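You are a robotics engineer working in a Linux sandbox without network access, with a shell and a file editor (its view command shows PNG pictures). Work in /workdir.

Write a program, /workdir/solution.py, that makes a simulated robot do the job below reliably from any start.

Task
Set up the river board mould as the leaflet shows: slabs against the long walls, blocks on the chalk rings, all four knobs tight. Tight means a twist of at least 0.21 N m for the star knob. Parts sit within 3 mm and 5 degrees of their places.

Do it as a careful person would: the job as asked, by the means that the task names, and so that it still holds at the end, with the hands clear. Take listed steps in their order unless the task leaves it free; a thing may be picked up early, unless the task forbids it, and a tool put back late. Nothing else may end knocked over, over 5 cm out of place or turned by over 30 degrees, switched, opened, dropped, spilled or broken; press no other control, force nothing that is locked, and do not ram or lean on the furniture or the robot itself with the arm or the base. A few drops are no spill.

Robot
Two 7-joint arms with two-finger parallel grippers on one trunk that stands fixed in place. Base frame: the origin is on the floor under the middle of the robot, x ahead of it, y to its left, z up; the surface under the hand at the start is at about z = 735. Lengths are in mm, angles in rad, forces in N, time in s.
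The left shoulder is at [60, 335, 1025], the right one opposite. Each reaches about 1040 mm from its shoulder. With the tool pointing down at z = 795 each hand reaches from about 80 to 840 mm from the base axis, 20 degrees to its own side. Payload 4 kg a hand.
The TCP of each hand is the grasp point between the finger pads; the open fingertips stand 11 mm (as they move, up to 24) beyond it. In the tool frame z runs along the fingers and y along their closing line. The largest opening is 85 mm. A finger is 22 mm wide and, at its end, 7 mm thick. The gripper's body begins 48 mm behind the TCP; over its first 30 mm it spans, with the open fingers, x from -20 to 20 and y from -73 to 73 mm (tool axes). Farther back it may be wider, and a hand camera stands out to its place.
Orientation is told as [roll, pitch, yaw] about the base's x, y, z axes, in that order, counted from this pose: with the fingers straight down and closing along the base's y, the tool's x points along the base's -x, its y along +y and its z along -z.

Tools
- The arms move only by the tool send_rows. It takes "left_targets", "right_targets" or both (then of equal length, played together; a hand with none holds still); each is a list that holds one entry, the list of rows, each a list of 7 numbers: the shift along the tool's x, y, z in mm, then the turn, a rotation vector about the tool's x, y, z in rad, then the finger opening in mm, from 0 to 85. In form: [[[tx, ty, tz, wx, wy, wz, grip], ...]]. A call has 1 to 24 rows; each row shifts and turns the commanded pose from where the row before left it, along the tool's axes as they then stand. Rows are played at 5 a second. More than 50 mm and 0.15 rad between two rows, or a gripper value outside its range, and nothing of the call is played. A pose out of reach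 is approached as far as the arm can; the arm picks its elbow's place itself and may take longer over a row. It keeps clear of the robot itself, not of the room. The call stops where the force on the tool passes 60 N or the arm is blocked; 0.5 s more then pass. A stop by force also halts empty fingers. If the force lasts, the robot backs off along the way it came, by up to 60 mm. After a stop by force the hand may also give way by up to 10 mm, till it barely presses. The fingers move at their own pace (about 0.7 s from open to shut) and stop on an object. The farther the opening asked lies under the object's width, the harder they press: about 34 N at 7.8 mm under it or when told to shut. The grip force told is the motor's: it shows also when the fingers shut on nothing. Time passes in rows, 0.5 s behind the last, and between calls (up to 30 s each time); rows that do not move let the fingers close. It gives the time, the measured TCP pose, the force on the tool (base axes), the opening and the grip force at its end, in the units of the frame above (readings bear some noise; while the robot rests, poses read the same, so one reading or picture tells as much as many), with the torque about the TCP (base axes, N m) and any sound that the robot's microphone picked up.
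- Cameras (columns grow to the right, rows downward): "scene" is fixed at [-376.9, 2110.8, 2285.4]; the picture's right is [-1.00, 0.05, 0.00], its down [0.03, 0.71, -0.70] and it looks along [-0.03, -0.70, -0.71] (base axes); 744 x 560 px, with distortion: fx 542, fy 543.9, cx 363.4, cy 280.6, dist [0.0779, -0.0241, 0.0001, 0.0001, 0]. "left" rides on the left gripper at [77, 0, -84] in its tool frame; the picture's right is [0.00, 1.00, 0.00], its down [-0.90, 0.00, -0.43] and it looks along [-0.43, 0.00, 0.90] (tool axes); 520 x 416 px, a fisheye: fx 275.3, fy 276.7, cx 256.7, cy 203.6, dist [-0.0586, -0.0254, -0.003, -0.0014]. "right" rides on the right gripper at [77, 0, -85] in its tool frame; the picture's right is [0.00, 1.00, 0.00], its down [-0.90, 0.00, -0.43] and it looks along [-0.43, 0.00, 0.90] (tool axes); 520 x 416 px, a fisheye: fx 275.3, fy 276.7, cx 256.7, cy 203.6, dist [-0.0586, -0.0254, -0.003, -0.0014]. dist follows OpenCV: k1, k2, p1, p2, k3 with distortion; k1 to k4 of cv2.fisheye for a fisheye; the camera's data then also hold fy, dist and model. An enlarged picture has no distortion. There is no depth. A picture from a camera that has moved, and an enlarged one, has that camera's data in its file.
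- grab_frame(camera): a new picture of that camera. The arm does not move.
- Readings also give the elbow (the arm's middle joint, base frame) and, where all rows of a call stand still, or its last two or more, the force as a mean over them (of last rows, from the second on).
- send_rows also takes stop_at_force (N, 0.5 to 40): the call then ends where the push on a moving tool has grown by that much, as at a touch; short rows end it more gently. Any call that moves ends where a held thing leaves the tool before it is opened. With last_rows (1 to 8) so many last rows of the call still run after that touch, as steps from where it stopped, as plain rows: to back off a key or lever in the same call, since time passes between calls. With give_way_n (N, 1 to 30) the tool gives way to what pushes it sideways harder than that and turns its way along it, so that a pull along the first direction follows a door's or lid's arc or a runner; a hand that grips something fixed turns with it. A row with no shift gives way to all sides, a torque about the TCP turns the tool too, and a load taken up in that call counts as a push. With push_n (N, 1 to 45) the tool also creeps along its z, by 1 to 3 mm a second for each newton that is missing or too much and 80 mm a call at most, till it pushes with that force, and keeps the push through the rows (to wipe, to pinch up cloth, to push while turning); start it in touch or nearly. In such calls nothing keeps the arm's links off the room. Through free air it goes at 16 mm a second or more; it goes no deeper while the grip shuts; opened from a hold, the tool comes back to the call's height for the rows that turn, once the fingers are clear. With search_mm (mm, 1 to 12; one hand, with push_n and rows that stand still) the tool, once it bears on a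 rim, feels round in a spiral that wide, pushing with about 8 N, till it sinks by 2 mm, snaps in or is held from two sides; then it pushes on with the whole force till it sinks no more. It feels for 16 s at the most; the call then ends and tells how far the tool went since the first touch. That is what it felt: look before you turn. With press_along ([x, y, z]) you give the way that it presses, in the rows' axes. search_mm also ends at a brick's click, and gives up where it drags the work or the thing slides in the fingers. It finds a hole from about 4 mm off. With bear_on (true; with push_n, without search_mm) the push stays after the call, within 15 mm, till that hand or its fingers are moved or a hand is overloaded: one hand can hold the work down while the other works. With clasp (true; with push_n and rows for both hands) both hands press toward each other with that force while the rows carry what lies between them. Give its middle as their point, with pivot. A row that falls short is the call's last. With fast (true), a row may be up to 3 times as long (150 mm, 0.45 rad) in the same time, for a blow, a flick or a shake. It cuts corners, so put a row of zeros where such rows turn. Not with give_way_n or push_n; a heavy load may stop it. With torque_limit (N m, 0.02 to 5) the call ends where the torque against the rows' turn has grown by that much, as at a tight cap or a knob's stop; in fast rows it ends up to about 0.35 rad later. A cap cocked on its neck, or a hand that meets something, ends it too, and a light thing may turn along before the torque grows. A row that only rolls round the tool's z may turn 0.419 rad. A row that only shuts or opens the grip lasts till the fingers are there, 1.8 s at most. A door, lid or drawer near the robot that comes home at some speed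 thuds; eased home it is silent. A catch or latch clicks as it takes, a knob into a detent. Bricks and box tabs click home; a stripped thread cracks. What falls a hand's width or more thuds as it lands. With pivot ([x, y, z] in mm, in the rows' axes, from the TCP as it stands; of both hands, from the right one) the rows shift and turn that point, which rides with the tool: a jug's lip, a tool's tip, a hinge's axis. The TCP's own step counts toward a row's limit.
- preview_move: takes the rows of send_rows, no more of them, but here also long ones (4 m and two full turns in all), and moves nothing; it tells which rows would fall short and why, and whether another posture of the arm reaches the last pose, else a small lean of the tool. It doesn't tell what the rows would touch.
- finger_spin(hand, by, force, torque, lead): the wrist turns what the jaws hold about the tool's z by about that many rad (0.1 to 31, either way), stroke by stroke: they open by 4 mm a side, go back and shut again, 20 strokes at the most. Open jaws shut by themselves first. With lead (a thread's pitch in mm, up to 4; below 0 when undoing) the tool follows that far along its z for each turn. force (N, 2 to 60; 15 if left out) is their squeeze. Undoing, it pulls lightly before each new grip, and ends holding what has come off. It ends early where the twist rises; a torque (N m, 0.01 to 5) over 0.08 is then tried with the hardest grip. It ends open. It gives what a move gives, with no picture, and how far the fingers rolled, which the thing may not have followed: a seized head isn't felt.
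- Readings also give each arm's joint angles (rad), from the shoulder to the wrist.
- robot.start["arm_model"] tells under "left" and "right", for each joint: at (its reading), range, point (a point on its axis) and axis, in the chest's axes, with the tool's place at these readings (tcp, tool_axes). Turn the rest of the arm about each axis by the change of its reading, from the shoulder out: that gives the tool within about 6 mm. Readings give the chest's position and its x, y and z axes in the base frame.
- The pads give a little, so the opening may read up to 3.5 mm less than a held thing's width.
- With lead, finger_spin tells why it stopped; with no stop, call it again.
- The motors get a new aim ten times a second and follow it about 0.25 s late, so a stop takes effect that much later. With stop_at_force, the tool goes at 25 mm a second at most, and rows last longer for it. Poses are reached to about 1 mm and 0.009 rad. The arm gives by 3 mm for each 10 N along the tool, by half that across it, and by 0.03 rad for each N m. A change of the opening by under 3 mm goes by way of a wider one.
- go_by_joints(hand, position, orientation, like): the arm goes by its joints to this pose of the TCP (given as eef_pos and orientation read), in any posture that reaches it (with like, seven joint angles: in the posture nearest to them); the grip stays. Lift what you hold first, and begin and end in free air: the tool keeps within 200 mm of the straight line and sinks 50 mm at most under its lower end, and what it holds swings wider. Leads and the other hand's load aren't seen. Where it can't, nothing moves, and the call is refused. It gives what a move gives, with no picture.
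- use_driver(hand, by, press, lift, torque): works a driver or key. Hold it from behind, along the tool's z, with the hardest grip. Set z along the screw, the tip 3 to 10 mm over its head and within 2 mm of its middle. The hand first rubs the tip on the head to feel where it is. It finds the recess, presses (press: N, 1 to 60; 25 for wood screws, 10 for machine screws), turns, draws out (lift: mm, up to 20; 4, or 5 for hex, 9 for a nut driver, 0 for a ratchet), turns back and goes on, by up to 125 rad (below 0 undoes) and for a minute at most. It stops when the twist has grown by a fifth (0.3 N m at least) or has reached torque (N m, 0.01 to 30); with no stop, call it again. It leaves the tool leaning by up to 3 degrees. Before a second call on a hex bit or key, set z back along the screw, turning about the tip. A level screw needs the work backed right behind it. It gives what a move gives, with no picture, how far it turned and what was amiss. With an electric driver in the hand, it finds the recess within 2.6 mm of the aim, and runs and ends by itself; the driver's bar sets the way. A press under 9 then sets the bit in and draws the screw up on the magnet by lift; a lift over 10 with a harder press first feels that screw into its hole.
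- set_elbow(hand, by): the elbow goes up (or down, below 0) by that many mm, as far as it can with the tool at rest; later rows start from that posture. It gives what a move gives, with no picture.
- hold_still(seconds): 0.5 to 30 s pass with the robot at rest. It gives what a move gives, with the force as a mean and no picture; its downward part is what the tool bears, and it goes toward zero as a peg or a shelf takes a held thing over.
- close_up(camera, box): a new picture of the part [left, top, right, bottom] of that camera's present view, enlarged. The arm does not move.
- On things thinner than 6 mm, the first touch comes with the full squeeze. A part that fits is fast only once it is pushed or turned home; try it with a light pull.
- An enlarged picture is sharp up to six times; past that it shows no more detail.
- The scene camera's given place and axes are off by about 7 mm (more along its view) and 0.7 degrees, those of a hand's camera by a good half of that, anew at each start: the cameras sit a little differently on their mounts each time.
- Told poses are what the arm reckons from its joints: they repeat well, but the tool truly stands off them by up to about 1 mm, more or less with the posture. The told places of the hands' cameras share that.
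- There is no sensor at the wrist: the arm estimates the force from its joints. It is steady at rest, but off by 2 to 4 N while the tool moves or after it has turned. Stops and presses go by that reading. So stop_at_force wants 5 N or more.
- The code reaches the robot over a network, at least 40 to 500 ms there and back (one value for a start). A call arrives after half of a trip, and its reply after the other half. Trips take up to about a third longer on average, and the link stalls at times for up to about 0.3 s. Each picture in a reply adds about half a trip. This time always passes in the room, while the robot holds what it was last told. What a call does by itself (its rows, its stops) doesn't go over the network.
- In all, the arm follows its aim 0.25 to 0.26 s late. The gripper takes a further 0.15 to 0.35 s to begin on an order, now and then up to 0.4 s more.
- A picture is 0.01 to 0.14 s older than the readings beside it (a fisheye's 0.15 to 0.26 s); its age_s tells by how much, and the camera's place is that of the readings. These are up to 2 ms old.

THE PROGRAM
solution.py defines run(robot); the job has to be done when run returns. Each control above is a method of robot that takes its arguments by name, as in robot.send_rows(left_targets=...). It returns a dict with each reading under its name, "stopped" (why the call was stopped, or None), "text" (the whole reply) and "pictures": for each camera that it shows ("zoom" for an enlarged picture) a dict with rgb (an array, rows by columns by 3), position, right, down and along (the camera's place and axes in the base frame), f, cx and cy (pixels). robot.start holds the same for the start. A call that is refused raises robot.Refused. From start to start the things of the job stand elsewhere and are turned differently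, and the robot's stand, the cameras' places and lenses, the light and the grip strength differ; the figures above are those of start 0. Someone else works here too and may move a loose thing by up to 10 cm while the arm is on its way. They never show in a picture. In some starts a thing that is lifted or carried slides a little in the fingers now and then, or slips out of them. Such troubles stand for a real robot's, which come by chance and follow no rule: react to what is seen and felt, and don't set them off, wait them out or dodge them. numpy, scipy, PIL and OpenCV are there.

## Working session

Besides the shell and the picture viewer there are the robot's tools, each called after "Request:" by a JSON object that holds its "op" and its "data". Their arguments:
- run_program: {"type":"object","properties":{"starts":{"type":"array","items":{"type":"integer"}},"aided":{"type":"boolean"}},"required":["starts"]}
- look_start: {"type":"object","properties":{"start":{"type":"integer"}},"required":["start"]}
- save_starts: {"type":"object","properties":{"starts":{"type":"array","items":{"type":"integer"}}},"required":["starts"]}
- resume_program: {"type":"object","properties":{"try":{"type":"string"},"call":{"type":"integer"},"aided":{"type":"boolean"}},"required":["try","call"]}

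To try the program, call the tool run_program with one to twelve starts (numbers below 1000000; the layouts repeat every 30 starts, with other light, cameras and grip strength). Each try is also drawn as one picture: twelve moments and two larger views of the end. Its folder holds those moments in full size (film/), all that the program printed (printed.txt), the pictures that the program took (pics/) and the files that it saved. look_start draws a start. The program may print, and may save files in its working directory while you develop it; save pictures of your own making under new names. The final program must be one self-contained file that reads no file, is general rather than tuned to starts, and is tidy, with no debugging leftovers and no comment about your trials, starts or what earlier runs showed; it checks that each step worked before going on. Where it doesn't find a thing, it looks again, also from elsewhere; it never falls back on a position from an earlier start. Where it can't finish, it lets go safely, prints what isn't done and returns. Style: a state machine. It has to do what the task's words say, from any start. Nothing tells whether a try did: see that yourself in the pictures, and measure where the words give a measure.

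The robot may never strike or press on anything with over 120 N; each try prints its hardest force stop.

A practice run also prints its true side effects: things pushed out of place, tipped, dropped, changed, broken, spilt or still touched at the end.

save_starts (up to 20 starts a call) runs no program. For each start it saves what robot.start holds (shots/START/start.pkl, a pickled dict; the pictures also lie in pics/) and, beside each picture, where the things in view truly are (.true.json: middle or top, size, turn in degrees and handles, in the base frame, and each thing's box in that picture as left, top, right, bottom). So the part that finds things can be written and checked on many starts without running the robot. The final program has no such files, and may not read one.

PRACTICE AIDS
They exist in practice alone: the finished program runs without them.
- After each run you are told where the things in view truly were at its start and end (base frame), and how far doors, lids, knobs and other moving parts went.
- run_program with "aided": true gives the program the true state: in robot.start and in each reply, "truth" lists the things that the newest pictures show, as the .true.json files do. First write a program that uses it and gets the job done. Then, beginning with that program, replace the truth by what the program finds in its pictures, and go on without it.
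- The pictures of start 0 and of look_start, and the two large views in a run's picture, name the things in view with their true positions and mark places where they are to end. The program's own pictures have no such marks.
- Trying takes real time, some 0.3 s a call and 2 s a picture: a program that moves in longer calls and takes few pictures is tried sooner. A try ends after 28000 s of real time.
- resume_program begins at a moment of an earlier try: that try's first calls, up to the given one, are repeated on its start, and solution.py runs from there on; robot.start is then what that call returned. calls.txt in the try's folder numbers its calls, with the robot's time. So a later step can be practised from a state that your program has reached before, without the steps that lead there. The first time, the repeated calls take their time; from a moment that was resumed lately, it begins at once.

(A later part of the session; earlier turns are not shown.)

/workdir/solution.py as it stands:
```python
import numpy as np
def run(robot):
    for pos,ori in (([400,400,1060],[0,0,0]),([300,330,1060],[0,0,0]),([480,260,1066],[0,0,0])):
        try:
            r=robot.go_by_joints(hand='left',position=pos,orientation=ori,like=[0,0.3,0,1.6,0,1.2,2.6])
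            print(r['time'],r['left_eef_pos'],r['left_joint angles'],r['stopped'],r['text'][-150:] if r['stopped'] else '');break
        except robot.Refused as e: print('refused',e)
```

```bash
cd /workdir && wc -l src/*.py && cat build.py && cat src/_head.py src/f_arm.py
```

```text
   12 src/_head.py
  106 src/a_geom.py
   74 src/b_view.py
  198 src/c_edges.py
  184 src/d_parts.py
  206 src/e_find.py
  169 src/f_arm.py
  247 src/g_bench.py
  262 src/h_plan.py
   73 src/h_screw.py
  485 src/i_job.py
 2016 total
import glob,sys
s=''.join(open(f).read() for f in ['/workdir/src/_head.py']+sorted(glob.glob('/workdir/src/[a-z]*.py')))
for a in sys.argv[1:]: s+=open(a).read()
open('/workdir/solution.py','w').write(s.rstrip()+'\n');compile(s,'s','exec');print(len(s.split('\n')),'lines')
import collections
import enum
import functools
import itertools
import math

import cv2
import numpy as np
from scipy.linalg import block_diag
from scipy.spatial.transform import Rotation


# ---------------------------------------------------------------- the arms

UPPER_ARM, FOREARM, HAND_LENGTH = 421.0, 314.0, 309.5
TOUCH = 10.0


class Setback(Exception):
    """A step did not go as planned."""


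class Arm:
    """One arm with its gripper and camera. It keeps both the measured pose (tool) and the commanded one (aim)."""

    def __init__(self, robot, side):
        self.robot, self.side, self.sign = robot, side, 1 if side == "left" else -1
        self.shoulder = np.array([60.0, 330.0 * self.sign, 1025.0])
        self.read(robot.start)
        self.aim, self.opening = self.tool, min(85.0, self.gap)
        picture = robot.start["pictures"][side]
        self.lens = {k: v for k, v in picture.items() if k != "rgb"}
        self.mount = self.told_mount = inverse(self.tool) @ told_camera(picture)
        self.white, self.strength = np.ones(3), 34.0

    def read(self, reply):
        rot = Rotation.from_euler("xyz", reply[self.side + "_orientation"]).as_matrix()
        self.tool = frame(reply[self.side + "_eef_pos"], rot @ TOOL_DOWN)
        self.gap = reply[self.side + "_finger_gap"]
        self.squeeze = reply[self.side + "_grasp_force"]
        self.elbow = np.array(reply[self.side + "_elbow"])
        self.roll = reply[self.side + "_joint angles"][6]
        self.stopped, self.report = reply.get("stopped"), reply.get("text", "")

    def to_wrist(self, pose):
        return pose[:3, 3] - HAND_LENGTH * pose[:3, 2] - self.shoulder

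    def strain(self, pose):
        """How near the joints come to their ends at a pose, with the elbow up: 0 at ease, infinite out of reach."""
        x, y, z = self.to_wrist(pose)
        span = math.hypot(x, y, z)
        if not 255 < span < 731 or pose[1, 3] * self.sign < -240:
            return math.inf
        rise = math.asin(z / span)
        upper = rise + math.acos((span ** 2 + UPPER_ARM ** 2 - FOREARM ** 2) / (2 * span * UPPER_ARM))
        lower = rise - math.acos((span ** 2 + FOREARM ** 2 - UPPER_ARM ** 2) / (2 * span * FOREARM))
        ahead, left = np.array([[x, y, 0], [-y, x, 0]]) / math.hypot(x, y)
        forearm = math.cos(lower) * ahead + math.sin(lower) * EZ
        along = forearm @ pose[:3, :3]
        folded = (math.sin(lower) * ahead - math.cos(lower) * EZ) @ pose[:3, 2]
        roll = abs(math.atan2(along[1], along[0]))
        margins = ((731 - span) / 30, (span - 255) / 30, (1.53 - upper) / 0.2, (folded - 0.15) / 0.25,
                   (1.95 - math.acos(np.clip(along[2], -1, 1))) / 0.25, (2.88 - roll) / 0.7)
        return math.inf if min(margins) < 0 else sum(2 * max(0, 1 - margin) ** 2 for margin in margins)

    def rows_along(self, poses, openings):
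        steps = [inverse(a) @ b for a, b in zip([self.aim] + poses, poses)]
        return [[*np.round(step[:3, 3], 4).tolist(), *np.round(turn_of(step[:3, :3]), 6).tolist(), float(opening)]
                for step, opening in zip(steps, openings)]

    def play(self, poses, openings=None, **options):
        """Run through the poses, a row each. False if the arm was stopped on the way."""
        openings = openings or [self.opening] * len(poses)
        for first in range(0, len(poses), 24):
            batch, grips = poses[first:first + 24], openings[first:first + 24]
            self.read(self.robot.send_rows(**{self.side + "_targets": [self.rows_along(batch, grips)]}, **options))
            self.opening = grips[-1]
            if "out of reach" in self.report:
                self.aim = self.tool
                raise Setback("a pose was out of reach")
            if "push_n" in options or "now the measured one" in self.report:
                self.aim = self.tool
            else:
                self.aim = nearest_on([self.aim] + batch, self.tool) if self.stopped else batch[-1]
            if self.stopped:
                return False
        return True

    def unwound(self, pose, near=None):
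        """A pose as a yaw and a lean; the yaw is counted on the turn that the wrist allows, or near a given one."""
        yaw = heading(-swing(pose[:3, 2], -EZ) @ pose[:3, 0])
        near = self.middle_yaw(pose) if near is None else near
        return near + wrapped(yaw - near), turn_of((about(EZ, yaw) @ TOOL_DOWN).T @ pose[:3, :3])

    def middle_yaw(self, pose):
        return heading(self.to_wrist(pose)) + 180.0 * self.sign

    def path(self, goals, step):
        """Poses along straight lines through the goals, eased at each of them."""
        poses = [self.aim]
        yaw_a, lean_a = self.unwound(self.aim, self.middle_yaw(self.aim) - self.sign * math.degrees(self.roll))
        for goal in goals:
            start, (yaw_b, lean_b) = poses[-1][:3, 3], self.unwound(goal, yaw_a)
            if abs(yaw_b - yaw_a) > 10:
                yaw_b = self.unwound(goal)[0]
            swept = math.radians(abs(yaw_b - yaw_a)) + size(lean_b - lean_a)
            count = int(max(size(goal[:3, 3] - start) / step, swept / 0.146)) + 1
            speeds = np.r_[0.5, np.ones(count - 1), 0.5] if count > 1 or step > 20 else np.ones(1)
            poses += [frame(start + u * (goal[:3, 3] - start),
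                            about(EZ, yaw_a + u * (yaw_b - yaw_a)) @ TOOL_DOWN @ turn(lean_a + u * (lean_b - lean_a)))
                      for u in np.cumsum(np.r_[speeds, [0] * (goal is not goals[-1])]) / speeds.sum()]
            yaw_a, lean_a = yaw_b, lean_b
        return poses[1:]

    def move(self, *goals, step=46.0, rest=0, **options):
        poses = self.path(goals, step)
        return self.play(poses + poses[-1:] * rest, **options)

    def go(self, *goals, **options):
        """A move through free air, which nothing should stop. The readings then take the drift out of the aim."""
        if not self.move(*goals, **options):
            raise Setback("the arm was stopped on its way")
        self.aim = part_way(self.aim, self.tool, 1.0 if apart(self.aim, self.tool)[0] > 2.0 else 0.4)

    def settle(self, goal):
        """Go to a pose nearby, and once more if the readings show the hand off it by more than its usual play."""
        self.go(goal, step=12)
        distance, angle = apart(self.tool, goal)
        if distance > 1.0 or angle > 0.5:
            self.go(goal, step=12)

    def sink(self, bottom, *stages):
        """Go down on the line through a pose, in stages of (height above it, step), until a touch. True if none came."""
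        heights = [self.aim[2, 3] - bottom[2, 3]]
        for height, step in stages:
            heights += list(np.linspace(heights[-1], height, max(0, math.ceil((heights[-1] - height) / step)) + 1)[1:])
        return self.play([shifted(bottom, height * EZ) for height in heights[1:]], stop_at_force=TOUCH)

    def wriggle(self, bottom, high, low, radius=1.4):
        """Go down between two heights above a pose in small circles, so that a held part finds its guides."""
        angles = np.arange(21) * np.pi / 4
        offsets = np.c_[radius * np.cos(angles), radius * np.sin(angles), np.linspace(high, low, len(angles))]
        return self.play([shifted(bottom, offset) for offset in [*offsets, low * EZ]], stop_at_force=TOUCH + 4)

    def press(self, poses, force, **options):
        """Run through the poses while pressing straight down."""
        return self.play(poses, push_n=force, press_along=(-self.aim[2, :3]).round(4).tolist(), **options)

    def grip(self, opening, rest=0):
        self.opening = float(np.clip(opening, 0, 85))
        return self.play([self.aim] * (1 + rest))

    def raise_elbow(self):
        """Bring the elbow back on top if it has drifted to a side."""
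        sideways = unit(np.cross(EZ, self.to_wrist(self.tool)))
        if abs((self.elbow - self.shoulder) @ sideways) > 140:
            self.read(self.robot.set_elbow(hand=self.side, by=200))
            self.aim = self.tool

    def look(self, at=None, radius=None):
        """A new picture, enlarged round a place where that shows it better."""
        if at is not None:
            point = carry(inverse(self.tool @ self.mount), at)
            middle, half = project(self.lens, point), max(44.0, self.lens["f"] * math.atan2(radius, size(point)))
            low, high = np.maximum(middle - half, 0), np.minimum(middle + half, (520, 416))
            if half < 150 and (high - low).min() > half:
                reply = self.robot.close_up(camera=self.side, box=[int(v) for v in (*low, *high)])
                return View(reply["pictures"]["zoom"], self)
        return View(self.robot.grab_frame(camera=self.side)["pictures"][self.side], self)


def nearest_on(poses, tool):
    """The pose on a path that comes nearest to the tool's."""
    poses_near = []
    for a, b in zip(poses, poses[1:]):
        way, gone = (np.r_[to[:3, 3] - a[:3, 3], 100 * turn_of(to[:3, :3] @ a[:3, :3].T)] for to in (b, tool))
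        share = np.clip(gone @ way / (way @ way + 1e-9), 0, 1)
        poses_near.append((size(gone - share * way), part_way(a, b, share)))
    return min(poses_near, key=lambda entry: entry[0])[1]
```

```bash
cd /workdir && cat src/i_job.py | head -520
```

```text
# ---------------------------------------------------------------- the job, as a state machine

State = enum.Enum("State", "FIND_PLATE CALIBRATE SURVEY SEARCH FIND_MOULD CHOOSE APPROACH GRASP CARRY ALIGN INSERT "
                           "RELEASE CHECK DRAG START_THREAD REGRIP SPIN TIGHTEN CHECK_KNOB INSPECT RECOVER PUT_ASIDE "
                           "SET_DOWN FINISH DONE")

# Where the left hand looks from: x and y from the plate's middle, height and yaw. The right hand mirrors them.
PLATE_STATIONS = [(-20, 0, 915, 40), (-50, 0, 930, 160), (-20, 0, 915, 270)]
TABLE_STATIONS = [(-200, 70, 960, 20), (-170, 200, 970, 270), (30, 300, 970, 270), (30, 330, 970, 90), (-150, 380, 970, 90)]

MOST_SETBACKS = 30


class Job:
    """Each state has a method of its name, which does that step, checks it and gives the next state."""

    def __init__(self, robot):
        self.robot = robot
        self.arms = [Arm(robot, side) for side in ("left", "right")]
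        self.views = [View(robot.start["pictures"][arm.side], arm) for arm in self.arms]
        self.arm = self.bench = self.plan = self.dragging = self.part = self.held = self.inspected = None
        self.setbacks = 0
        self.tries = collections.Counter()

    def step(self, state):
        try:
            return getattr(self, state.name.lower())()
        except (Setback, self.robot.Refused) as trouble:
            print(f"{state.name}: {trouble}")
            self.setbacks += 1
            if state is State.FINISH:
                return State.DONE
            return State.RECOVER if self.setbacks < MOST_SETBACKS + 4 else State.FINISH

    # ------------------------------------------------------------ getting about

    def travel(self, arm, goal, **options):
        """Take a hand, with what it holds, over everything to a pose."""
        arm.raise_elbow()
        if self.bench is None or self.bench.board is None:
            arm.go(goal, **options)
        elif self.held is None or arm is not self.arm:
            arm.go(*route(arm, goal, self.bench.relief()), **options)
        else:
            kind = self.part.kind
            arm.go(*route(arm, goal, self.bench.relief(self.part), carrying_height(kind), carry(self.held, kind.hull)), **options)

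    def park(self, arm):
        goal = pointing_down([480, 470 * arm.sign, 1000], 90 * arm.sign)
        if apart(arm.tool, goal)[0] > 20:
            self.travel(arm, goal)

    def use(self, arm):
        for other in self.arms:
            if other is not arm:
                self.park(other)
        self.arm = arm

    def rise(self, height=SAFE_Z):
        """Take the fingertips straight up to a height."""
        self.arm.go(with_tips_at(self.arm.aim, self.arm.gap, height), step=16, rest=2)

    def look_from(self, place, yaw):
        """A picture from above a place, or from as near to it as the arm gets with ease."""
        arm, home = self.arm, np.array([420, 200 * self.arm.sign, place[2]])
        poses = [pointing_down(place + share * (home - place), yaw) for share in np.linspace(0, 1, 16)]
        if self.held is None:
            arm.opening = 85.0
        self.travel(arm, next((pose for pose in poses if arm.strain(pose) < 1), poses[-1]), rest=2)
        return arm.look()

    def look_from_station(self, x, y, z, yaw):
        middle = carry(self.bench.plate, PLATE_MIDDLE)
        return self.look_from(np.array([middle[0] + x, middle[1] + y * self.arm.sign, z]), yaw * self.arm.sign)

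    def look_round(self, place, height=960):
        return [self.look_from(np.r_[place[:2] + 40 * about(EZ, yaw)[:2, 0], height], yaw)
                for yaw in self.arm.sign * np.array([60, 170, 280])]

    def look_at(self, part):
        return self.arm.look(part.place, 44) if part.kind.round else self.arm.look()

    # ------------------------------------------------------------ finding things

    def find_plate(self):
        plate = None if self.tries["plate"] else spot_plate(self.views)
        self.tries["plate"] += 1
        if plate is None:
            self.views = []
            for arm in self.arms:
                self.use(arm)
                self.views += [self.look_from(np.array([x, 120 * arm.sign, 1020]), yaw * arm.sign)
                               for x, yaw in ((420, 0), (520, 60 + 30 * (self.tries["plate"] % 3)))]
            plate = spot_plate(self.views)
        if plate is None:
            raise Setback("the plate was not found")
        self.bench = Bench(plate)
        return State.CALIBRATE

    def calibrate(self):
        """Learn from the plate how each camera sits on its hand and how it shows colours, and look over the table."""
        bench, self.views = self.bench, []
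        for arm in self.arms:
            self.use(arm)
            wide, near = [], []
            for station in PLATE_STATIONS:
                wide.append(self.look_from_station(*station))
                near.append(arm.look(carry(bench.plate, 20 * EZ), 110))
            plate, quality = fit_camera(arm, bench.plate, wide + near)
            if quality < 0.6:
                self.bench = None
                raise Setback("the plate did not show clearly")
            bench.plate = plate
            self.views += wide + [self.look_from_station(*station) for station in TABLE_STATIONS]
        return self.take_stock()

    def survey(self):
        """Look over the whole table again."""
        self.views = []
        for arm in sorted(self.arms, key=lambda arm: arm is not self.arm):
            self.use(arm)
            sway = 25 * (self.tries["survey"] % 3 - 1)
            self.views += [self.look_from_station(x, y + sway, z, yaw + sway / 2) for x, y, z, yaw in PLATE_STATIONS + TABLE_STATIONS]
        self.tries["survey"] += 1
        self.bench.measure_plate(best_views(self.views, self.bench.plate[:3, 3]))
        return self.take_stock()

    def take_stock(self):
        bench = self.bench
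        bench.map_surroundings(self.views)
        bench.parts = bench.seated()
        chart = Chart(self.views, bench.plate[:2, 3] - (265, 540), bench.plate[:2, 3] + (200, 560), 3.0)
        for kind in KIT:
            bench.find(kind, chart)
        return State.CHOOSE

    def search(self):
        """Look round the place where a part was lost."""
        kind, place = self.part.kind, self.part.place
        views = self.look_round(place)
        self.views = views + self.views
        self.bench.find(kind, Chart(views, place[:2] - 220, place[:2] + 220, 2.5))
        return State.CHOOSE

    def find_mould(self):
        """Look for the mould after it has been moved."""
        self.tries["mould"] += 1
        views = self.look_round(carry(self.bench.plate, PLATE_MIDDLE), 990)
        if self.tries["mould"] > 6 or not self.bench.find_plate_again(views):
            raise Setback("the mould was not found again")
        return State.CHOOSE if self.held is None else State.CARRY

    # ------------------------------------------------------------ choosing and fetching a part

    def choose(self):
        """Pick the next step of the leaflet, the part for it and the hand."""
        bench, slots = self.bench, self.bench.open_slots()
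        if self.setbacks >= MOST_SETBACKS:
            return State.FINISH
        rounds = 1 if bench.goals(KNOB) else 2
        slack = [knob for knob in bench.seated(KNOB) if knob.screwing.times_tight < rounds]
        if slack:
            self.part = min(slack, key=lambda knob: knob.screwing.arm is not self.arm)
            self.tries[self.part.slot] += 1
            return State.REGRIP if self.tries[self.part.slot] < 5 else State.FINISH
        if (not slots or slots[0].kind is BAR and not bench.seated(BAR)) and self.inspected != len(slots):
            return State.INSPECT
        if not slots:
            return State.FINISH
        kind, self.inspected = slots[0].kind, None
        self.tries[kind] += 1
        if self.tries[kind] > 3 * KIT[kind] + 6:
            return State.FINISH
        parts = bench.loose(kind)
        if not parts:
            return State.SURVEY if self.tries["survey"] < 4 else State.FINISH
        for self.part in parts if kind is SLAB else []:
            self.dragging = plan_slab_drag(bench, self.arms, self.part)
            if self.dragging:
                return State.DRAG
        self.plan = plan_next(bench, self.arms, parts)
        if self.plan:
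            self.part = self.plan.part
            return State.APPROACH
        for self.part in parts if kind in (SLAB, BAR) else []:
            self.dragging = self.part.tilt < 3 and plan_freeing(bench, self.arms, self.part)
            if self.dragging:
                return State.DRAG
        raise Setback(f"no hand can get at a {kind.name}")

    def approach(self):
        """Go over the part and see where it lies now."""
        bench, part = self.bench, self.part
        self.use(self.plan.arm)
        for _ in range(3):
            self.arm.opening = self.plan.opening
            above = over_part(self.plan)
            self.travel(self.arm, above, rest=2)
            if not self.relocate(part, self.look_at(part)):
                bench.parts.remove(part)
                return State.SEARCH
            drop = self.plan.drop
            self.plan = plan_move(bench, [self.arm], [part], bench.goals(part.kind) if drop.slot else [(None, drop.target)])
            if self.plan is None:
                return State.CHOOSE
            distance, angle = apart(over_part(self.plan), above)
            if distance < 20 and angle < 20:
                return State.GRASP
        return State.CHOOSE

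    def relocate(self, part, view):
        """Fit a part anew in a fresh picture, and in the earlier ones too if it has not moved. False if it is gone."""
        bench = self.bench
        pose, rating = bench.locate(part.kind, part.pose, [view], part)
        if rating > 0.4 and part.tilt > 1 and size(pose[:3, 3] - part.place) < 5:
            pose = bench.locate(part.kind, pose, [view] + best_views(self.views, part.place, 3), part)[0]
        if rating > 0.4:
            part.pose, part.rating = pose, rating
        return rating > 0.4

    def grasp(self):
        arm, plan, part = self.arm, self.plan, self.part
        arm.opening = plan.opening
        arm.settle(over_part(plan))
        arm.move(plan.tool, step=5, stop_at_force=10)
        if apart(arm.tool, plan.tool)[0] > 3:
            raise Setback(f"a finger met something beside a {self.part.kind.name}")
        arm.grip(plan.hold.width - 12)
        if not self.grips():
            raise Setback(f"the fingers did not close on a {self.part.kind.name}")
        part.pose = squared(part.pose, arm.tool, plan.held)
        if plan.drop.slot:
            self.bench.fit_gripped(part, arm.tool, self.look_at(part))
        arm.strength, self.held = arm.squeeze, inverse(arm.tool) @ part.pose
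        arm.go(shifted(arm.aim, 30 * EZ), step=10)
        return State.CARRY

    def grips(self):
        """Whether the fingers stand as they would on the part."""
        spare = self.arm.gap - self.plan.hold.width
        return (-7.0 if self.part.kind is KNOB else -3.5) < spare < 2.5 and self.arm.squeeze > 5

    def carry(self):
        seat = self.seat()
        self.travel(self.arm, lifted(seat, self.part.kind, seat @ self.held), rest=2)
        if not self.grips():
            raise Setback(f"a {self.part.kind.name} slipped out")
        return State.ALIGN if self.plan.drop.slot else State.SET_DOWN

    def seat(self):
        """The tool's pose when the held part is at its place."""
        drop = self.plan.drop
        if drop.slot is None:
            return drop.tool
        target = landing(drop.slot, self.bench.target(drop.slot))
        return Part(self.part.kind, drop.tool @ self.held).nearest_way(target) @ inverse(self.held)

    # ------------------------------------------------------------ putting it in place

    def align(self):
        """Measure the part in the fingers and its place below, and bring the one just over the other."""
        arm, bench, part, slot = self.arm, self.bench, self.part, self.plan.drop.slot
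        for _ in range(4):
            part.pose = arm.tool @ self.held
            views = [arm.look()] + ([self.look_at(part)] if part.kind.round else [])
            if bench.fit_held(part, arm.tool, views[-1]) and self.tries[part, "slid"] < 3:
                self.tries[part, "slid"] += 1
                return State.PUT_ASIDE
            self.held = inverse(arm.tool) @ part.pose
            if not bench.measure_plate(views):
                return State.FIND_MOULD
            for guide in bench.guides(part.kind):
                bench.refresh(guide, views)
            above = shifted(self.seat(), (slot.entry + (20 if part.kind.round else 7)) * EZ)
            if arm.strain(above) == math.inf or bench.relief(part).room(self.seat(), arm.gap) < 0:
                raise Setback(f"the {part.kind.name} cannot be put down as it is held")
            distance, angle = apart(arm.tool, above)
            if distance < 2.5 and angle < 1.5:
                arm.settle(above)
                return State.INSERT
            arm.go(above, step=12, rest=2)
        raise Setback(f"the {part.kind.name} could not be lined up")

    def insert(self):
        """Lower the part, slowly where it enters its guides and where it lands."""
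        arm, kind, entry, seat = self.arm, self.part.kind, self.plan.drop.slot.entry, self.seat()
        if kind is KNOB:
            arm.sink(seat, (entry + 3, 5), (entry - 3, 2))
            if abs(arm.tool[2, 3] - seat[2, 3] - entry) > 4:
                raise Setback("the knob did not meet its stud")
            return State.START_THREAD
        entered = arm.sink(seat, (entry + 3, 5)) and (not entry or arm.wriggle(seat, entry + 2, max(entry - 4, 0)))
        if entered:
            arm.sink(seat, (4, 5), (-2, 2))
        if arm.tool[2, 3] - seat[2, 3] > 3 or not self.grips():
            raise Setback(f"the {kind.name} did not go down")
        self.part.pose = arm.tool @ self.held
        return State.RELEASE

    def release(self):
        self.held = None
        self.arm.grip(self.plan.drop.opening)
        self.rise(max(SAFE_Z, top_of(self.part) + 15))
        return State.CHECK

    def check(self):
        """See where the part has ended up."""
        bench, part, view = self.bench, self.part, self.look_at(self.part)
        rating, goals = 0.0, [goal for goal in bench.goals(part.kind) if size(goal[1][:3, 3] - part.place) < 25]
        for slot, target in goals:
            if not part.kind.round and bench.measure_plate([view]):
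                target = bench.target(slot)
            level = frame([*part.place[:2], target[2, 3]], swing(part.pose[:3, 2], EZ) @ part.pose[:3, :3])
            pose, rating = best_fit(part.kind, [level], [view], bench.blockers(part), level_play(8, 10), 4.0, part.kind.seated_edges)
            if rating > 0.5:
                part.pose, part.rating = grooves_sorted(part.kind, pose, [view]), rating
                part.slot = slot if part.sits_at(target) else None
        if rating <= 0.5 and not self.relocate(part, view):
            bench.parts.remove(part)
            return State.SEARCH
        return State.CHOOSE

    def drag(self):
        """Slide a part with the fingertips: a slab to its wall, or a part away from what hems it in."""
        drag, part = self.dragging, self.part
        self.use(drag.arm)
        arm, lying = drag.arm, part.pose
        arm.opening = DRAG_GAP
        self.travel(arm, shifted(drag.tools[0], 50 * EZ), rest=2)
        if not self.relocate(part, arm.look()):
            self.bench.parts.remove(part)
            return State.SEARCH
        if apart(part.pose, lying)[0] > 3:
            return State.CHOOSE
        start, *onward = (shifted(tool, part.place - lying[:3, 3]) for tool in drag.tools)
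        arm.sink(start, (5, 5), (-DRAG_DEPTH, 2))
        if abs(arm.tool[2, 3] - start[2, 3]) > 3:
            raise Setback(f"the fingertips did not come down on the {part.kind.name}")
        arm.move(*(shifted(tool, (arm.aim[2, 3] - tool[2, 3]) * EZ) for tool in onward), step=4)
        arm.go(shifted(arm.aim, 7 * EZ), step=2)
        part.pose = drag.goal
        self.rise()
        return State.CHECK

    # ------------------------------------------------------------ knobs

    def start_thread(self):
        """Press the knob on its stud and turn it until the thread takes it down."""
        arm, knob, slot, strokes = self.arm, self.part, self.plan.drop.slot, self.plan.drop.strokes
        axis, sweep = frame((arm.tool @ self.held)[:3, 3]), min(180, strokes.high - strokes.low)
        arm.press([axis @ frame(rot=about(EZ, -angle)) @ inverse(axis) @ arm.aim
                   for angle in np.linspace(0, sweep, math.ceil(sweep / 8.3) + 1)[1:]], 5)
        knob.pose = arm.tool @ self.held
        if knob.place[2] - self.bench.target(slot)[2, 3] > 8.5:
            raise Setback("the knob's thread did not take")
        knob.slot, self.held = slot, None
        knob.screwing = Screwing(arm, strokes, knob, self.bench.target(slot))
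        return State.SPIN

    def regrip(self):
        """Come down round a knob that is on its stud."""
        knob, screwing = self.part, self.part.screwing
        self.use(screwing.arm)
        arm, screwing.angle = self.arm, screwing.strokes.high - 30
        arm.opening = KNOB_OPENING
        self.travel(arm, screwing.tool(screwing.angle, 40), rest=2)
        if not self.measure_knob():
            return State.FIND_MOULD
        arm.move(screwing.tool(screwing.angle, screwing.height), step=5, stop_at_force=10)
        if apart(arm.tool, screwing.tool(screwing.angle, screwing.height))[0] > 3:
            raise Setback("a finger met the knob")
        return State.TIGHTEN

    def measure_knob(self):
        """See how high the knob stands on its stud and how its star is turned. False if the mould has moved."""
        bench, knob, views = self.bench, self.part, [self.arm.look(), self.look_at(self.part)]
        if not bench.measure_plate(views):
            return False
        seat = bench.target(knob.slot)
        starts = [seat @ frame(height * EZ, about(EZ, spin)) for height in (0, 5) for spin in (0, 20, 40)]
        pose, rating = best_fit(KNOB, starts, views[1:], bench.blockers(knob), stiffness([0.4, 0.4, 3], [0.1, 0.1, 10]), 3.0)
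        if rating < 0.35:
            raise Setback("the knob does not show on its stud")
        knob.pose = pose
        knob.screwing.note(seat)
        return True

    def spin(self):
        """Run the knob down with a light grip, until it stays behind in the fingers."""
        while self.part.screwing.turned < 14 * 360:
            if not self.part.screwing.stroke():
                return State.TIGHTEN
        self.let_go_of_knob()
        return State.FINISH

    def tighten(self):
        """Turn on with a firm grip. The star only forces the fingers apart at about twice the twist that is asked."""
        if not self.part.screwing.forces_fingers_apart():
            return State.SPIN
        self.let_go_of_knob()
        return State.CHECK_KNOB

    def check_knob(self):
        """A knob only counts as tight if it sits on its bar."""
        if not self.measure_knob():
            return State.FIND_MOULD
        if self.part.screwing.height > 2.5:
            raise Setback("a knob binds before it is down")
        self.part.screwing.times_tight += 1
        return State.CHOOSE

    def let_go_of_knob(self):
        self.arm.grip(KNOB_OPENING)
        self.rise(top_of(self.part) + 25)

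    # ------------------------------------------------------------ trouble, and the end

    def recover(self):
        """Back straight up, and go on from what the hand holds."""
        arm, part = self.arm, self.part
        if self.held is not None and self.grips():
            self.tries[part] += 1
            arm.go(lifted(arm.aim, part.kind, arm.aim @ self.held), step=10)
            return State.CARRY if self.tries[part] % 2 and self.plan.drop.slot else State.PUT_ASIDE
        lost = self.held is not None
        if lost:
            part.pose, self.held = arm.tool @ self.held, None
            self.bench.parts.remove(part)
        if arm:
            arm.grip(max(arm.opening, arm.gap + 4 * (arm.squeeze > 2)))
            self.rise(SAFE_Z + 20)
        if self.bench is None or self.bench.board is None:
            return State.FIND_PLATE
        return State.SEARCH if lost else State.CHOOSE

    def put_aside(self):
        """Choose a free spot of the board for the held part, so that it can be taken anew."""
        spots = [(None, spot) for spot in free_spots(self.bench, self.part, 8)
                 if self.plan.drop.slot or apart(spot, self.plan.drop.target)[0] > 20]
        drop = plan_drop(self.arm, self.part.kind, self.plan.hold, spots, self.bench.relief(self.part))
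        if drop is NO_DROP:
            raise Setback("there is no free spot")
        self.plan = self.plan._replace(drop=drop)
        return State.CARRY

    def set_down(self):
        """Put the part on its free spot by touch, however it may have slid, and press it level."""
        arm, part, drop = self.arm, self.part, self.plan.drop
        arm.sink(drop.tool, (25, 5), (-2, 3))
        arm.press([arm.aim] * 3, TOUCH)
        if arm.tool[2, 3] - drop.tool[2, 3] > part.kind.depths[0] + 3 or not self.grips():
            raise Setback(f"the {part.kind.name} did not come to stand")
        part.pose, part.moved_aside = drop.tool @ self.plan.held, True
        return State.RELEASE

    def inspect(self):
        """Look the mould over before the bars go on, and at the end. What is off its place counts as loose again."""
        bench = self.bench
        views = self.look_round(carry(bench.plate, PLATE_MIDDLE), 915)
        if not bench.measure_plate(views):
            return State.FIND_MOULD
        for part in bench.seated(LEVEL) if bench.seated(BAR) else bench.seated(SLAB) + bench.seated(BLOCK):
            if not (bench.refresh(part, views) and part.sits_at(bench.target(part.slot), 0.4)):
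                part.slot = None
        self.inspected = len(bench.open_slots())
        return State.CHOOSE

    def finish(self):
        """Let go of whatever is still held where it touches down, take the hands away and tell what is left."""
        undone = [slot.name for slot in (self.bench.open_slots() if self.bench else LEAFLET)]
        undone += [f"tightening the {knob.slot.name}" for knob in (self.bench.seated(KNOB) if self.bench else [])
                   if not knob.screwing.times_tight]
        print("Not done: " + ", ".join(undone) if undone else "The mould is set up.")
        if self.held is not None:
            self.arm.sink(self.arm.aim, (TABLE_Z - self.arm.aim[2, 3], 4))
            self.release()
        for arm in self.arms:
            self.park(arm)
        return State.DONE


def run(robot):
    job, state = Job(robot), State.FIND_PLATE
    while state is not State.DONE:
        state = job.step(state)
```

```bash
cd /workdir && cat src/g_bench.py src/h_screw.py
```

```text
# ---------------------------------------------------------------- what stands on the table

class Part:
    """One part of the kit, and how well the pictures bear it out. Its slot is None as long as it lies loose."""

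    def __init__(self, kind, pose, rating=1.0):
        self.kind, self.pose, self.rating = kind, pose, rating
        self.slot, self.look, self.screwing, self.moved_aside = None, None, None, False

    @property
    def place(self):
        return self.pose[:3, 3]

    @property
    def tilt(self):
        return angle_between(self.pose[:3, 2], EZ)

    def nearest_way(self, target):
        """The target, turned so that the part, which looks the same that way, need turn the least."""
        if self.kind.round:
            return frame(target[:3, 3], swing(self.pose[:3, 2], target[:3, 2]) @ self.pose[:3, :3])
        return max(spun(target, *self.kind.spins), key=lambda way: way[:3, 0] @ self.pose[:3, 0])

    def sits_at(self, target, leeway=0.0):
        distance, angle = apart(self.pose, self.nearest_way(target))
        return distance < {BLOCK: 1.5, LEVEL: 1.7}.get(self.kind, 2.5) + leeway and angle < 4.0


class Relief:
    """The height of all that stands on the table, on a millimetre grid, also widened by 1 to 7 mm."""

    CORNER, SHAPE = np.array([50, -850]), (1100, 1700)

    def __init__(self, patches, clouds):
        heights = np.full(self.SHAPE, TABLE_Z * 10, np.uint16)
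        for outline in sorted(patches, key=lambda outline: outline[0, 2]):
            cv2.fillConvexPoly(heights, np.int32(np.round(outline[:, :2] - self.CORNER)[:, ::-1]), int(outline[0, 2] * 10))
        for cloud in clouds:
            np.maximum.at(heights, self.cells(cloud), np.uint16(cloud[:, 2] * 10))
        self.widened = [cv2.morphologyEx(heights, cv2.MORPH_CLOSE, np.ones((3, 3), np.uint8))]
        for margin in range(7):
            shape = cv2.MORPH_RECT if margin % 2 else cv2.MORPH_CROSS
            self.widened.append(cv2.dilate(self.widened[-1], cv2.getStructuringElement(shape, (3, 3))))

    def cells(self, points):
        return tuple(np.clip(np.round(points[:, :2] - self.CORNER).astype(int), 0, np.subtract(self.SHAPE, 1)).T)

    def under(self, points, margin=0):
        return self.widened[margin][self.cells(points)] / 10

    def room(self, tool, gap):
        """How many mm the gripper could be off to a side at this pose before it meets something; -1 if it does."""
        points = carry(tool, gripper_points(round(gap)))
        points = points[points[:, 2] - 0.8 < self.under(points, 7)]
        for margin in range(8):
            if (points[:, 2] - 0.8 < self.under(points, margin)).any():
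                return margin - 1
        return 7


class Bench:
    """The plate, the board under it, the parts, and the other things that the hands must keep clear of."""

    def __init__(self, plate):
        self.plate, self.board, self.parts, self.clutter = plate, None, [], []

    def loose(self, kind=None):
        return [part for part in self.parts if kind in (None, part.kind) and part.slot is None]

    def seated(self, kind=None):
        return [part for part in self.parts if kind in (None, part.kind) and part.slot]

    def open_slots(self):
        filled = [part.slot for part in self.parts]
        return [slot for slot in LEAFLET if slot not in filled]

    def guides(self, kind):
        """The parts in the mould that set the place of a part of this kind."""
        return self.seated({SHORT_WALL: LONG_WALL, SLAB: LONG_WALL, BLOCK: SLAB}[kind]) if kind in (SHORT_WALL, SLAB, BLOCK) else []

    def target(self, slot):
        """The pose for a slot, as the plate and the parts in the mould stand now."""
        pose, guides = self.plate @ slot.pose, self.guides(slot.kind)

        def nearest(part, *points):
            return min(carry(part.pose, points), key=lambda point: size(point - pose[:3, 3]))

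        if slot.kind is BLOCK and guides:
            slab = min(guides, key=lambda part: size(part.place - pose[:3, 3]))
            pose[:2, 3] += 0.6 * (nearest(slab, (STUD_Y, RING_Y, 0), (-STUD_Y, RING_Y, 0)) - pose[:3, 3])[:2]
        if slot.kind is SHORT_WALL and len(guides) == 2:
            a, b = (nearest(wall, (GROOVE_Y, 0, 0), (-GROOVE_Y, 0, 0)) for wall in guides)
            pose = frame([*(a + b)[:2] / 2, pose[2, 3]], about(EZ, wrapped(heading(a - b), 180)))
        return pose

    def goals(self, kind):
        return [(slot, self.target(slot)) for slot in self.open_slots() if slot.kind is kind]

    def blockers(self, *without):
        return [placed([part.kind.box], part.pose)[0] for part in self.parts if part not in without]

    def relief(self, *without):
        patches = [outline_at(self.plate, PLATE_OUTLINE), outline_at(self.board, BOARD_OUTLINE)]
        patches += [outline_at(self.plate, circle(3, x, y, 8), STUD_HEIGHT) for x, y in STUDS]
        patches += [outline_at(self.plate, rectangle(112 + 0.5 * z, 450, -230, 190), z - 24) for z in range(0, 300, 10)]
        return Relief(patches + self.clutter, [carry(part.pose, part.kind.cloud) for part in self.parts if part not in without])

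    def move_plate(self, pose):
        for part in self.parts:
            if part.slot:
                part.pose = pose @ inverse(self.plate) @ part.pose
        self.plate = pose

    def mould_edges(self):
        return np.vstack([plate_edges()] + [moved_edges(wall.kind.body, inverse(self.plate) @ wall.pose, 0.3)
                                            for wall in self.seated(LONG_WALL)])

    def measure_plate(self, views):
        """Fit the plate, with the walls that are on it, anew. False if it is not where it was."""
        near, far = (fit_pose(self.mould_edges(), self.plate, views, reaches, level_play(play), self.blockers())
                     for play, reaches in ((1.5, (2.0, 1.5, 1.0)), (8.0, (8, 6, 4, 2.5, 1.5, 1.0))))
        pose, quality = far if far[1] > near[1] + 0.05 else near
        if quality > 0.35:
            self.move_plate(pose)
        return quality > 0.35

    def find_plate_again(self, views):
        """Look for the plate, with all that is on it, where it covers the board. False if it was not found."""
        chart = Chart(views, self.plate[:2, 3] - 330, self.plate[:2, 3] + 330, 5.0)
        yaw, starts = heading(self.plate[:3, 0]), [self.plate]
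        for _, xy, along in chart.patches(1 - chart.share(is_pine, PLATE_Z), *np.ptp(PLATE_OUTLINE, axis=0), 0.1, 18)[:3]:
            middle = frame([*xy, PLATE_Z], about(EZ, yaw + wrapped(along - yaw, 180)))
            starts += [middle @ frame(shift - PLATE_MIDDLE) for shift in itertools.product((-12, 0, 12), (-30, -15, 0, 15, 30), [0])]
        pose, quality = slide_onto(self.mould_edges(), starts, views, 12)
        if quality > 0.35:
            self.move_plate(pose)
        return quality > 0.35 and self.measure_plate(views)

    def refresh(self, part, views):
        """Fit a part anew that lies in the mould and has hardly moved. False if it does not show there."""
        pose, quality = fit_pose(part.kind.seated_edges, part.pose, views, (2.5, 1.5, 1.0), level_play(1.5), self.blockers(part))
        if quality > 0.35:
            part.pose = pose
        return quality > 0.35

    def fit_gripped(self, part, tool, view):
        """Fit a part on which the pads have just shut, and keep how its edges show, to tell later if it has slid."""
        blockers, part.look = self.blockers(part), None
        prior = stiffness([1 if part.kind.round else 0.3, 2, 0.1], [1, 0.1, 8 if part.kind is KNOB else 1.5], tool[:3, :3])
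        pose, rating = best_fit(part.kind, [part.pose], [view], blockers, prior, 3.0)
        if rating > 0.5:
            part.pose, part.look = pose, edges_as_seen(part.kind.edges, pose, view, blockers)
            part.look[:, 17] *= 1 + 3 * (part.look[:, 3:6] @ pose[:3, :3].T @ tool[:3, 1]) ** 2

    def fit_held(self, part, tool, view):
        """Fit a part between the pads. They can let it slide, and swing about their line. True if it has."""
        blockers, axes = self.blockers(part), tool[:3, :3]
        steady = best_fit(part.kind, [part.pose], [view], blockers, stiffness([0.4, 1, 0.15], [0.5, 0.15, 0.7], axes), 2.5, part.look)
        starts = [tool @ frame([0, 0, drop], about(EY, swung)) @ inverse(tool) @ part.pose
                  for drop, swung in itertools.product((0, 5, 11), (0, -6, 6, -14, 14))]
        slid = best_fit(part.kind, starts, [view], blockers, stiffness([3, 1, 5], [0.5, 8, 0.7], axes), 4.0, part.look)
        seen_shift = size(np.cross(slid[0][:3, 3] - steady[0][:3, 3], unit(part.place - view.eye)))
        swung = apart(steady[0], slid[0])[1] > (5 if part.kind.round else 1.5)
        clearly = slid[1] > steady[1] + 0.08 and (seen_shift > 1.2 or swung)
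        part.pose, part.rating = slid if clearly else steady
        return clearly or part.rating < 0.5

    def map_surroundings(self, views):
        """Find the board, and the large blue things beside it: cloths, one of them in a tub."""
        chart = Chart(views, self.plate[:2, 3] - (330, 700), self.plate[:2, 3] + (330, 700), 5.0)
        boards = chart.patches(chart.share(is_pine, BOARD_Z), *np.ptp(BOARD_OUTLINE, axis=0), 0.2, 18)
        if not boards:
            raise Setback("the board was not found")
        _, xy, yaw = boards[0]
        self.board = slide_onto(rim(BOARD_OUTLINE, 0, 1, 10), [frame([*xy, BOARD_Z], about(EZ, yaw))], views, 8)[0]
        self.clutter = []
        for pose, length, width in regions(chart, chart.coloured(is_blue, CLOTH_Z), 5000):
            starts = [frame([*(pose[:2, 3] + shift), TUB_Z], about(EZ, heading(self.board[:3, 0]) + yaw))
                      for shift in itertools.product(range(-44, 45, 22), repeat=2) for yaw in (0, 90)]
            tub, quality = slide_onto(tub_edges(), starts, best_views(views, shifted(pose, TUB_Z * EZ)[:3, 3] * [1, 0.8, 1], 4), 14)
            self.clutter.append(outline_at(tub, tub_outline(TUB_LENGTH + 2, TUB_WIDTH + 2), 2) if quality > 0.42 else
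                                outline_at(pose, rectangle(-length / 2, length / 2, -width / 2, width / 2), CLOTH_Z))

    def floors(self, points, *without):
        """The height of what lies under each of the points: the table, the board, the plate or a slab in the mould."""
        heights = np.full(len(points), TABLE_Z)
        slabs = [(rectangle(-100, 100, SLAB_BACK, 16), slab.pose @ frame(SLAB.height / 2 * EZ))
                 for slab in self.seated(SLAB) if slab not in without]
        for outline, top in [(BOARD_OUTLINE, self.board), (PLATE_OUTLINE, self.plate)] + slabs:
            local = carry(inverse(top), points)[:, :2]
            heights[((local > outline.min(0) + 1) & (local < outline.max(0) - 1)).all(1)] = top[2, 3]
        return heights

    def is_free(self, kind, pose, *without, sunk=4.0):
        """Whether a part could lie here: not in the clutter, on the leaflet, in the board or in another part."""
        x, y, _ = carry(inverse(self.plate), pose[:3, 3])
        if x > 112 and -230 < y < 190 or pose[2, 3] > PLATE_Z + 80:
            return False
        if any(cv2.pointPolygonTest(np.float32(outline[:, :2]), tuple(pose[:2, 3]), True) > -10 for outline in self.clutter):
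            return False
        points = carry(pose, kind.cloud[::len(kind.cloud) // 300] * 0.8)
        return (points[:, 2] + sunk < self.floors(points, *without)).mean() < 0.02 and all(
            (np.abs(carry(inverse(middle), points)) < half).all(1).mean() < 0.15 for middle, half in self.blockers(*without))

    def locate(self, kind, guess, views, *without):
        """Fit a part near a guess: lying flat, unless it fits clearly better leaning or tipped over."""
        blockers = self.blockers(*without) + [box_between([*BOARD_OUTLINE[0], -20], [*BOARD_OUTLINE[2], -1], self.board)]
        foot = np.r_[guess[:2, 3], self.floors(guess[None, :3, 3], *without)]
        level = frame(foot + kind.height / 2 * EZ, about(EZ, heading(guess[:3, 0])))
        flat = best_fit(kind, upright_starts(kind, level), views, blockers, level_play(8, 10))
        starts = upright_starts(kind, guess) + (tipped_starts(kind, foot) if kind.round and flat[1] < 0.55 else [])
        free = best_fit(kind, starts, views, blockers, stiffness([8, 8, 3], 10))
        slightly = angle_between(free[0][:3, 2], EZ) < (30 if kind.round else 3.5) and abs(free[0][2, 3] - level[2, 3]) < 7
        lies_flat = flat[1] > free[1] - (0.25 if slightly else 0.1) and self.is_free(kind, flat[0], *without)
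        pose, rating = flat if lies_flat else free
        return grooves_sorted(kind, pose, views), rating

    def find(self, kind, chart):
        """Add the parts of a kind that are missing, as far as the chart's views show them."""
        places = []
        for guess in guesses(kind, chart):
            if self.is_free(kind, guess, sunk=10) and all(size(guess[:2, 3] - other[:2, 3]) > 14 for other in places):
                places.append(guess)
        found = [self.locate(kind, guess, best_views(chart.views, guess[:3, 3], 4)) for guess in places[:self.missing(kind) + 5]]
        for pose, rating in sorted(found, key=lambda fit: -fit[1]):
            if self.missing(kind) and rating > 0.4 and self.is_free(kind, pose, sunk=8):
                self.parts.append(Part(kind, pose, rating))

    def missing(self, kind):
        """How many more parts of a kind to look for. Shadows can pass for knobs, so doubtful ones don't count."""
        return KIT[kind] - sum(part.kind is kind and (kind is not KNOB or part.rating > 0.52) for part in self.parts)


def level_play(shift, turned=None):
    """The prior for something that lies level and may have shifted and turned by so many mm and degrees."""
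    return stiffness([shift, shift, 0.02], [0.02, 0.02, turned or shift / 2])


def outline_at(pose, outline, z=0.0):
    return np.c_[carry(pose, np.c_[outline, np.zeros(len(outline))])[:, :2], np.full(len(outline), pose[2, 3] + z)]


def moved_edges(edges, pose, weight):
    turned = (edges[:, :15].reshape(-1, 5, 3) @ pose[:3, :3].T).reshape(-1, 15)
    return np.hstack([turned[:, :3] + pose[:3, 3], turned[:, 3:], edges[:, 15:] * [1, 1, weight, 1]])


# ---------------------------------------------------------------- turning a knob

KNOB_FLATS, KNOB_TIPS, KNOB_OPENING, KNOB_PITCH = 27.6, 31.9, 41.0, 1.0
FULL_SQUEEZE_AT = 7.8
RUNNING_GRIP, TIGHTENING_GRIP = 9.0, 21.0


class Screwing:
    """A knob on its stud, and the strokes of the hand that turns it. Angles fall as it is done up."""

    def __init__(self, arm, strokes, knob, seat):
        self.arm, self.strokes, self.knob = arm, strokes, knob
        self.angle, self.turned, self.times_tight = self.hand_angle(strokes.high - 130), 0.0, 0
        self.note(seat)

    def note(self, seat):
        """Take over the knob's pose as it was last measured."""
        self.seat = seat[:3, 3]
        self.flats, self.height = heading(self.knob.pose[:3, 0]), self.knob.place[2] - self.seat[2]

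    def hand_angle(self, near):
        return near + wrapped(heading((self.arm.tool @ inverse(self.strokes.hold.pose))[:3, 0]) - near)

    def tool(self, angle, height):
        return self.strokes.tool(self.seat + max(height, 0.0) * EZ, angle)

    def sweep(self, to, carrying, **options):
        """Turn the hand to an angle; with the knob in its fingers it follows the thread down."""
        count = math.ceil(abs(to - self.angle) / (8.3 if self.strokes.hold.lean else 17.0 if carrying else 23.5))
        sunk = carrying * KNOB_PITCH * (self.angle - to) / 360
        through = self.arm.play([self.tool(self.angle + u * (to - self.angle), self.height - u * sunk)
                                 for u in np.linspace(0, 1, count + 1)], **options)
        if not through:
            to = self.hand_angle((self.angle + to) / 2)
        if carrying:
            self.turned += self.angle - to
            self.height -= KNOB_PITCH * (self.angle - to) / 360
            self.flats = to + np.interp(self.arm.gap, [KNOB_FLATS + 0.8, KNOB_FLATS + 2.4, KNOB_TIPS], [0, 15, 30])
            self.knob.pose = frame(self.seat + max(self.height, 0.0) * EZ, about(EZ, self.flats))
        self.angle = to
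        return through

    def take_hold(self, force):
        """Open, go back to the start of a stroke and shut on two flats of the star with a force."""
        arm = self.arm
        arm.grip(KNOB_OPENING)
        if not self.sweep(self.strokes.high - (self.strokes.high - self.flats) % 60, False):
            raise Setback("the open fingers met something at a knob")
        if size((arm.tool - arm.aim)[:2, 3]) > 1.3:
            arm.go(arm.aim)
        arm.grip(KNOB_FLATS - FULL_SQUEEZE_AT * min(1.0, force / arm.strength))
        if not KNOB_FLATS - 1.5 < arm.gap < KNOB_TIPS + 1.5:
            raise Setback("the fingers did not close on the knob")

    def stroke(self):
        """One light stroke. False if the knob did not keep up with the fingers."""
        self.take_hold(RUNNING_GRIP)
        gap, room = self.arm.gap, self.angle - self.strokes.low
        through = self.sweep(self.angle - room + (room - 30) % 60, True, torque_limit=0.8)
        return through and abs(self.arm.gap - gap) < 0.9

    def forces_fingers_apart(self):
        """Turn in small steps with a firm grip. True once the star, held by its flats, rides the fingers open."""
        self.take_hold(TIGHTENING_GRIP)
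        on_flats = False
        for _ in range(int(min(130, self.angle - self.strokes.low) // 8)):
            on_flats |= self.arm.gap < KNOB_FLATS + 1.0
            self.sweep(self.angle - 8, True)
            if on_flats and self.arm.gap > KNOB_FLATS + 1.4:
                return True
        return False
```

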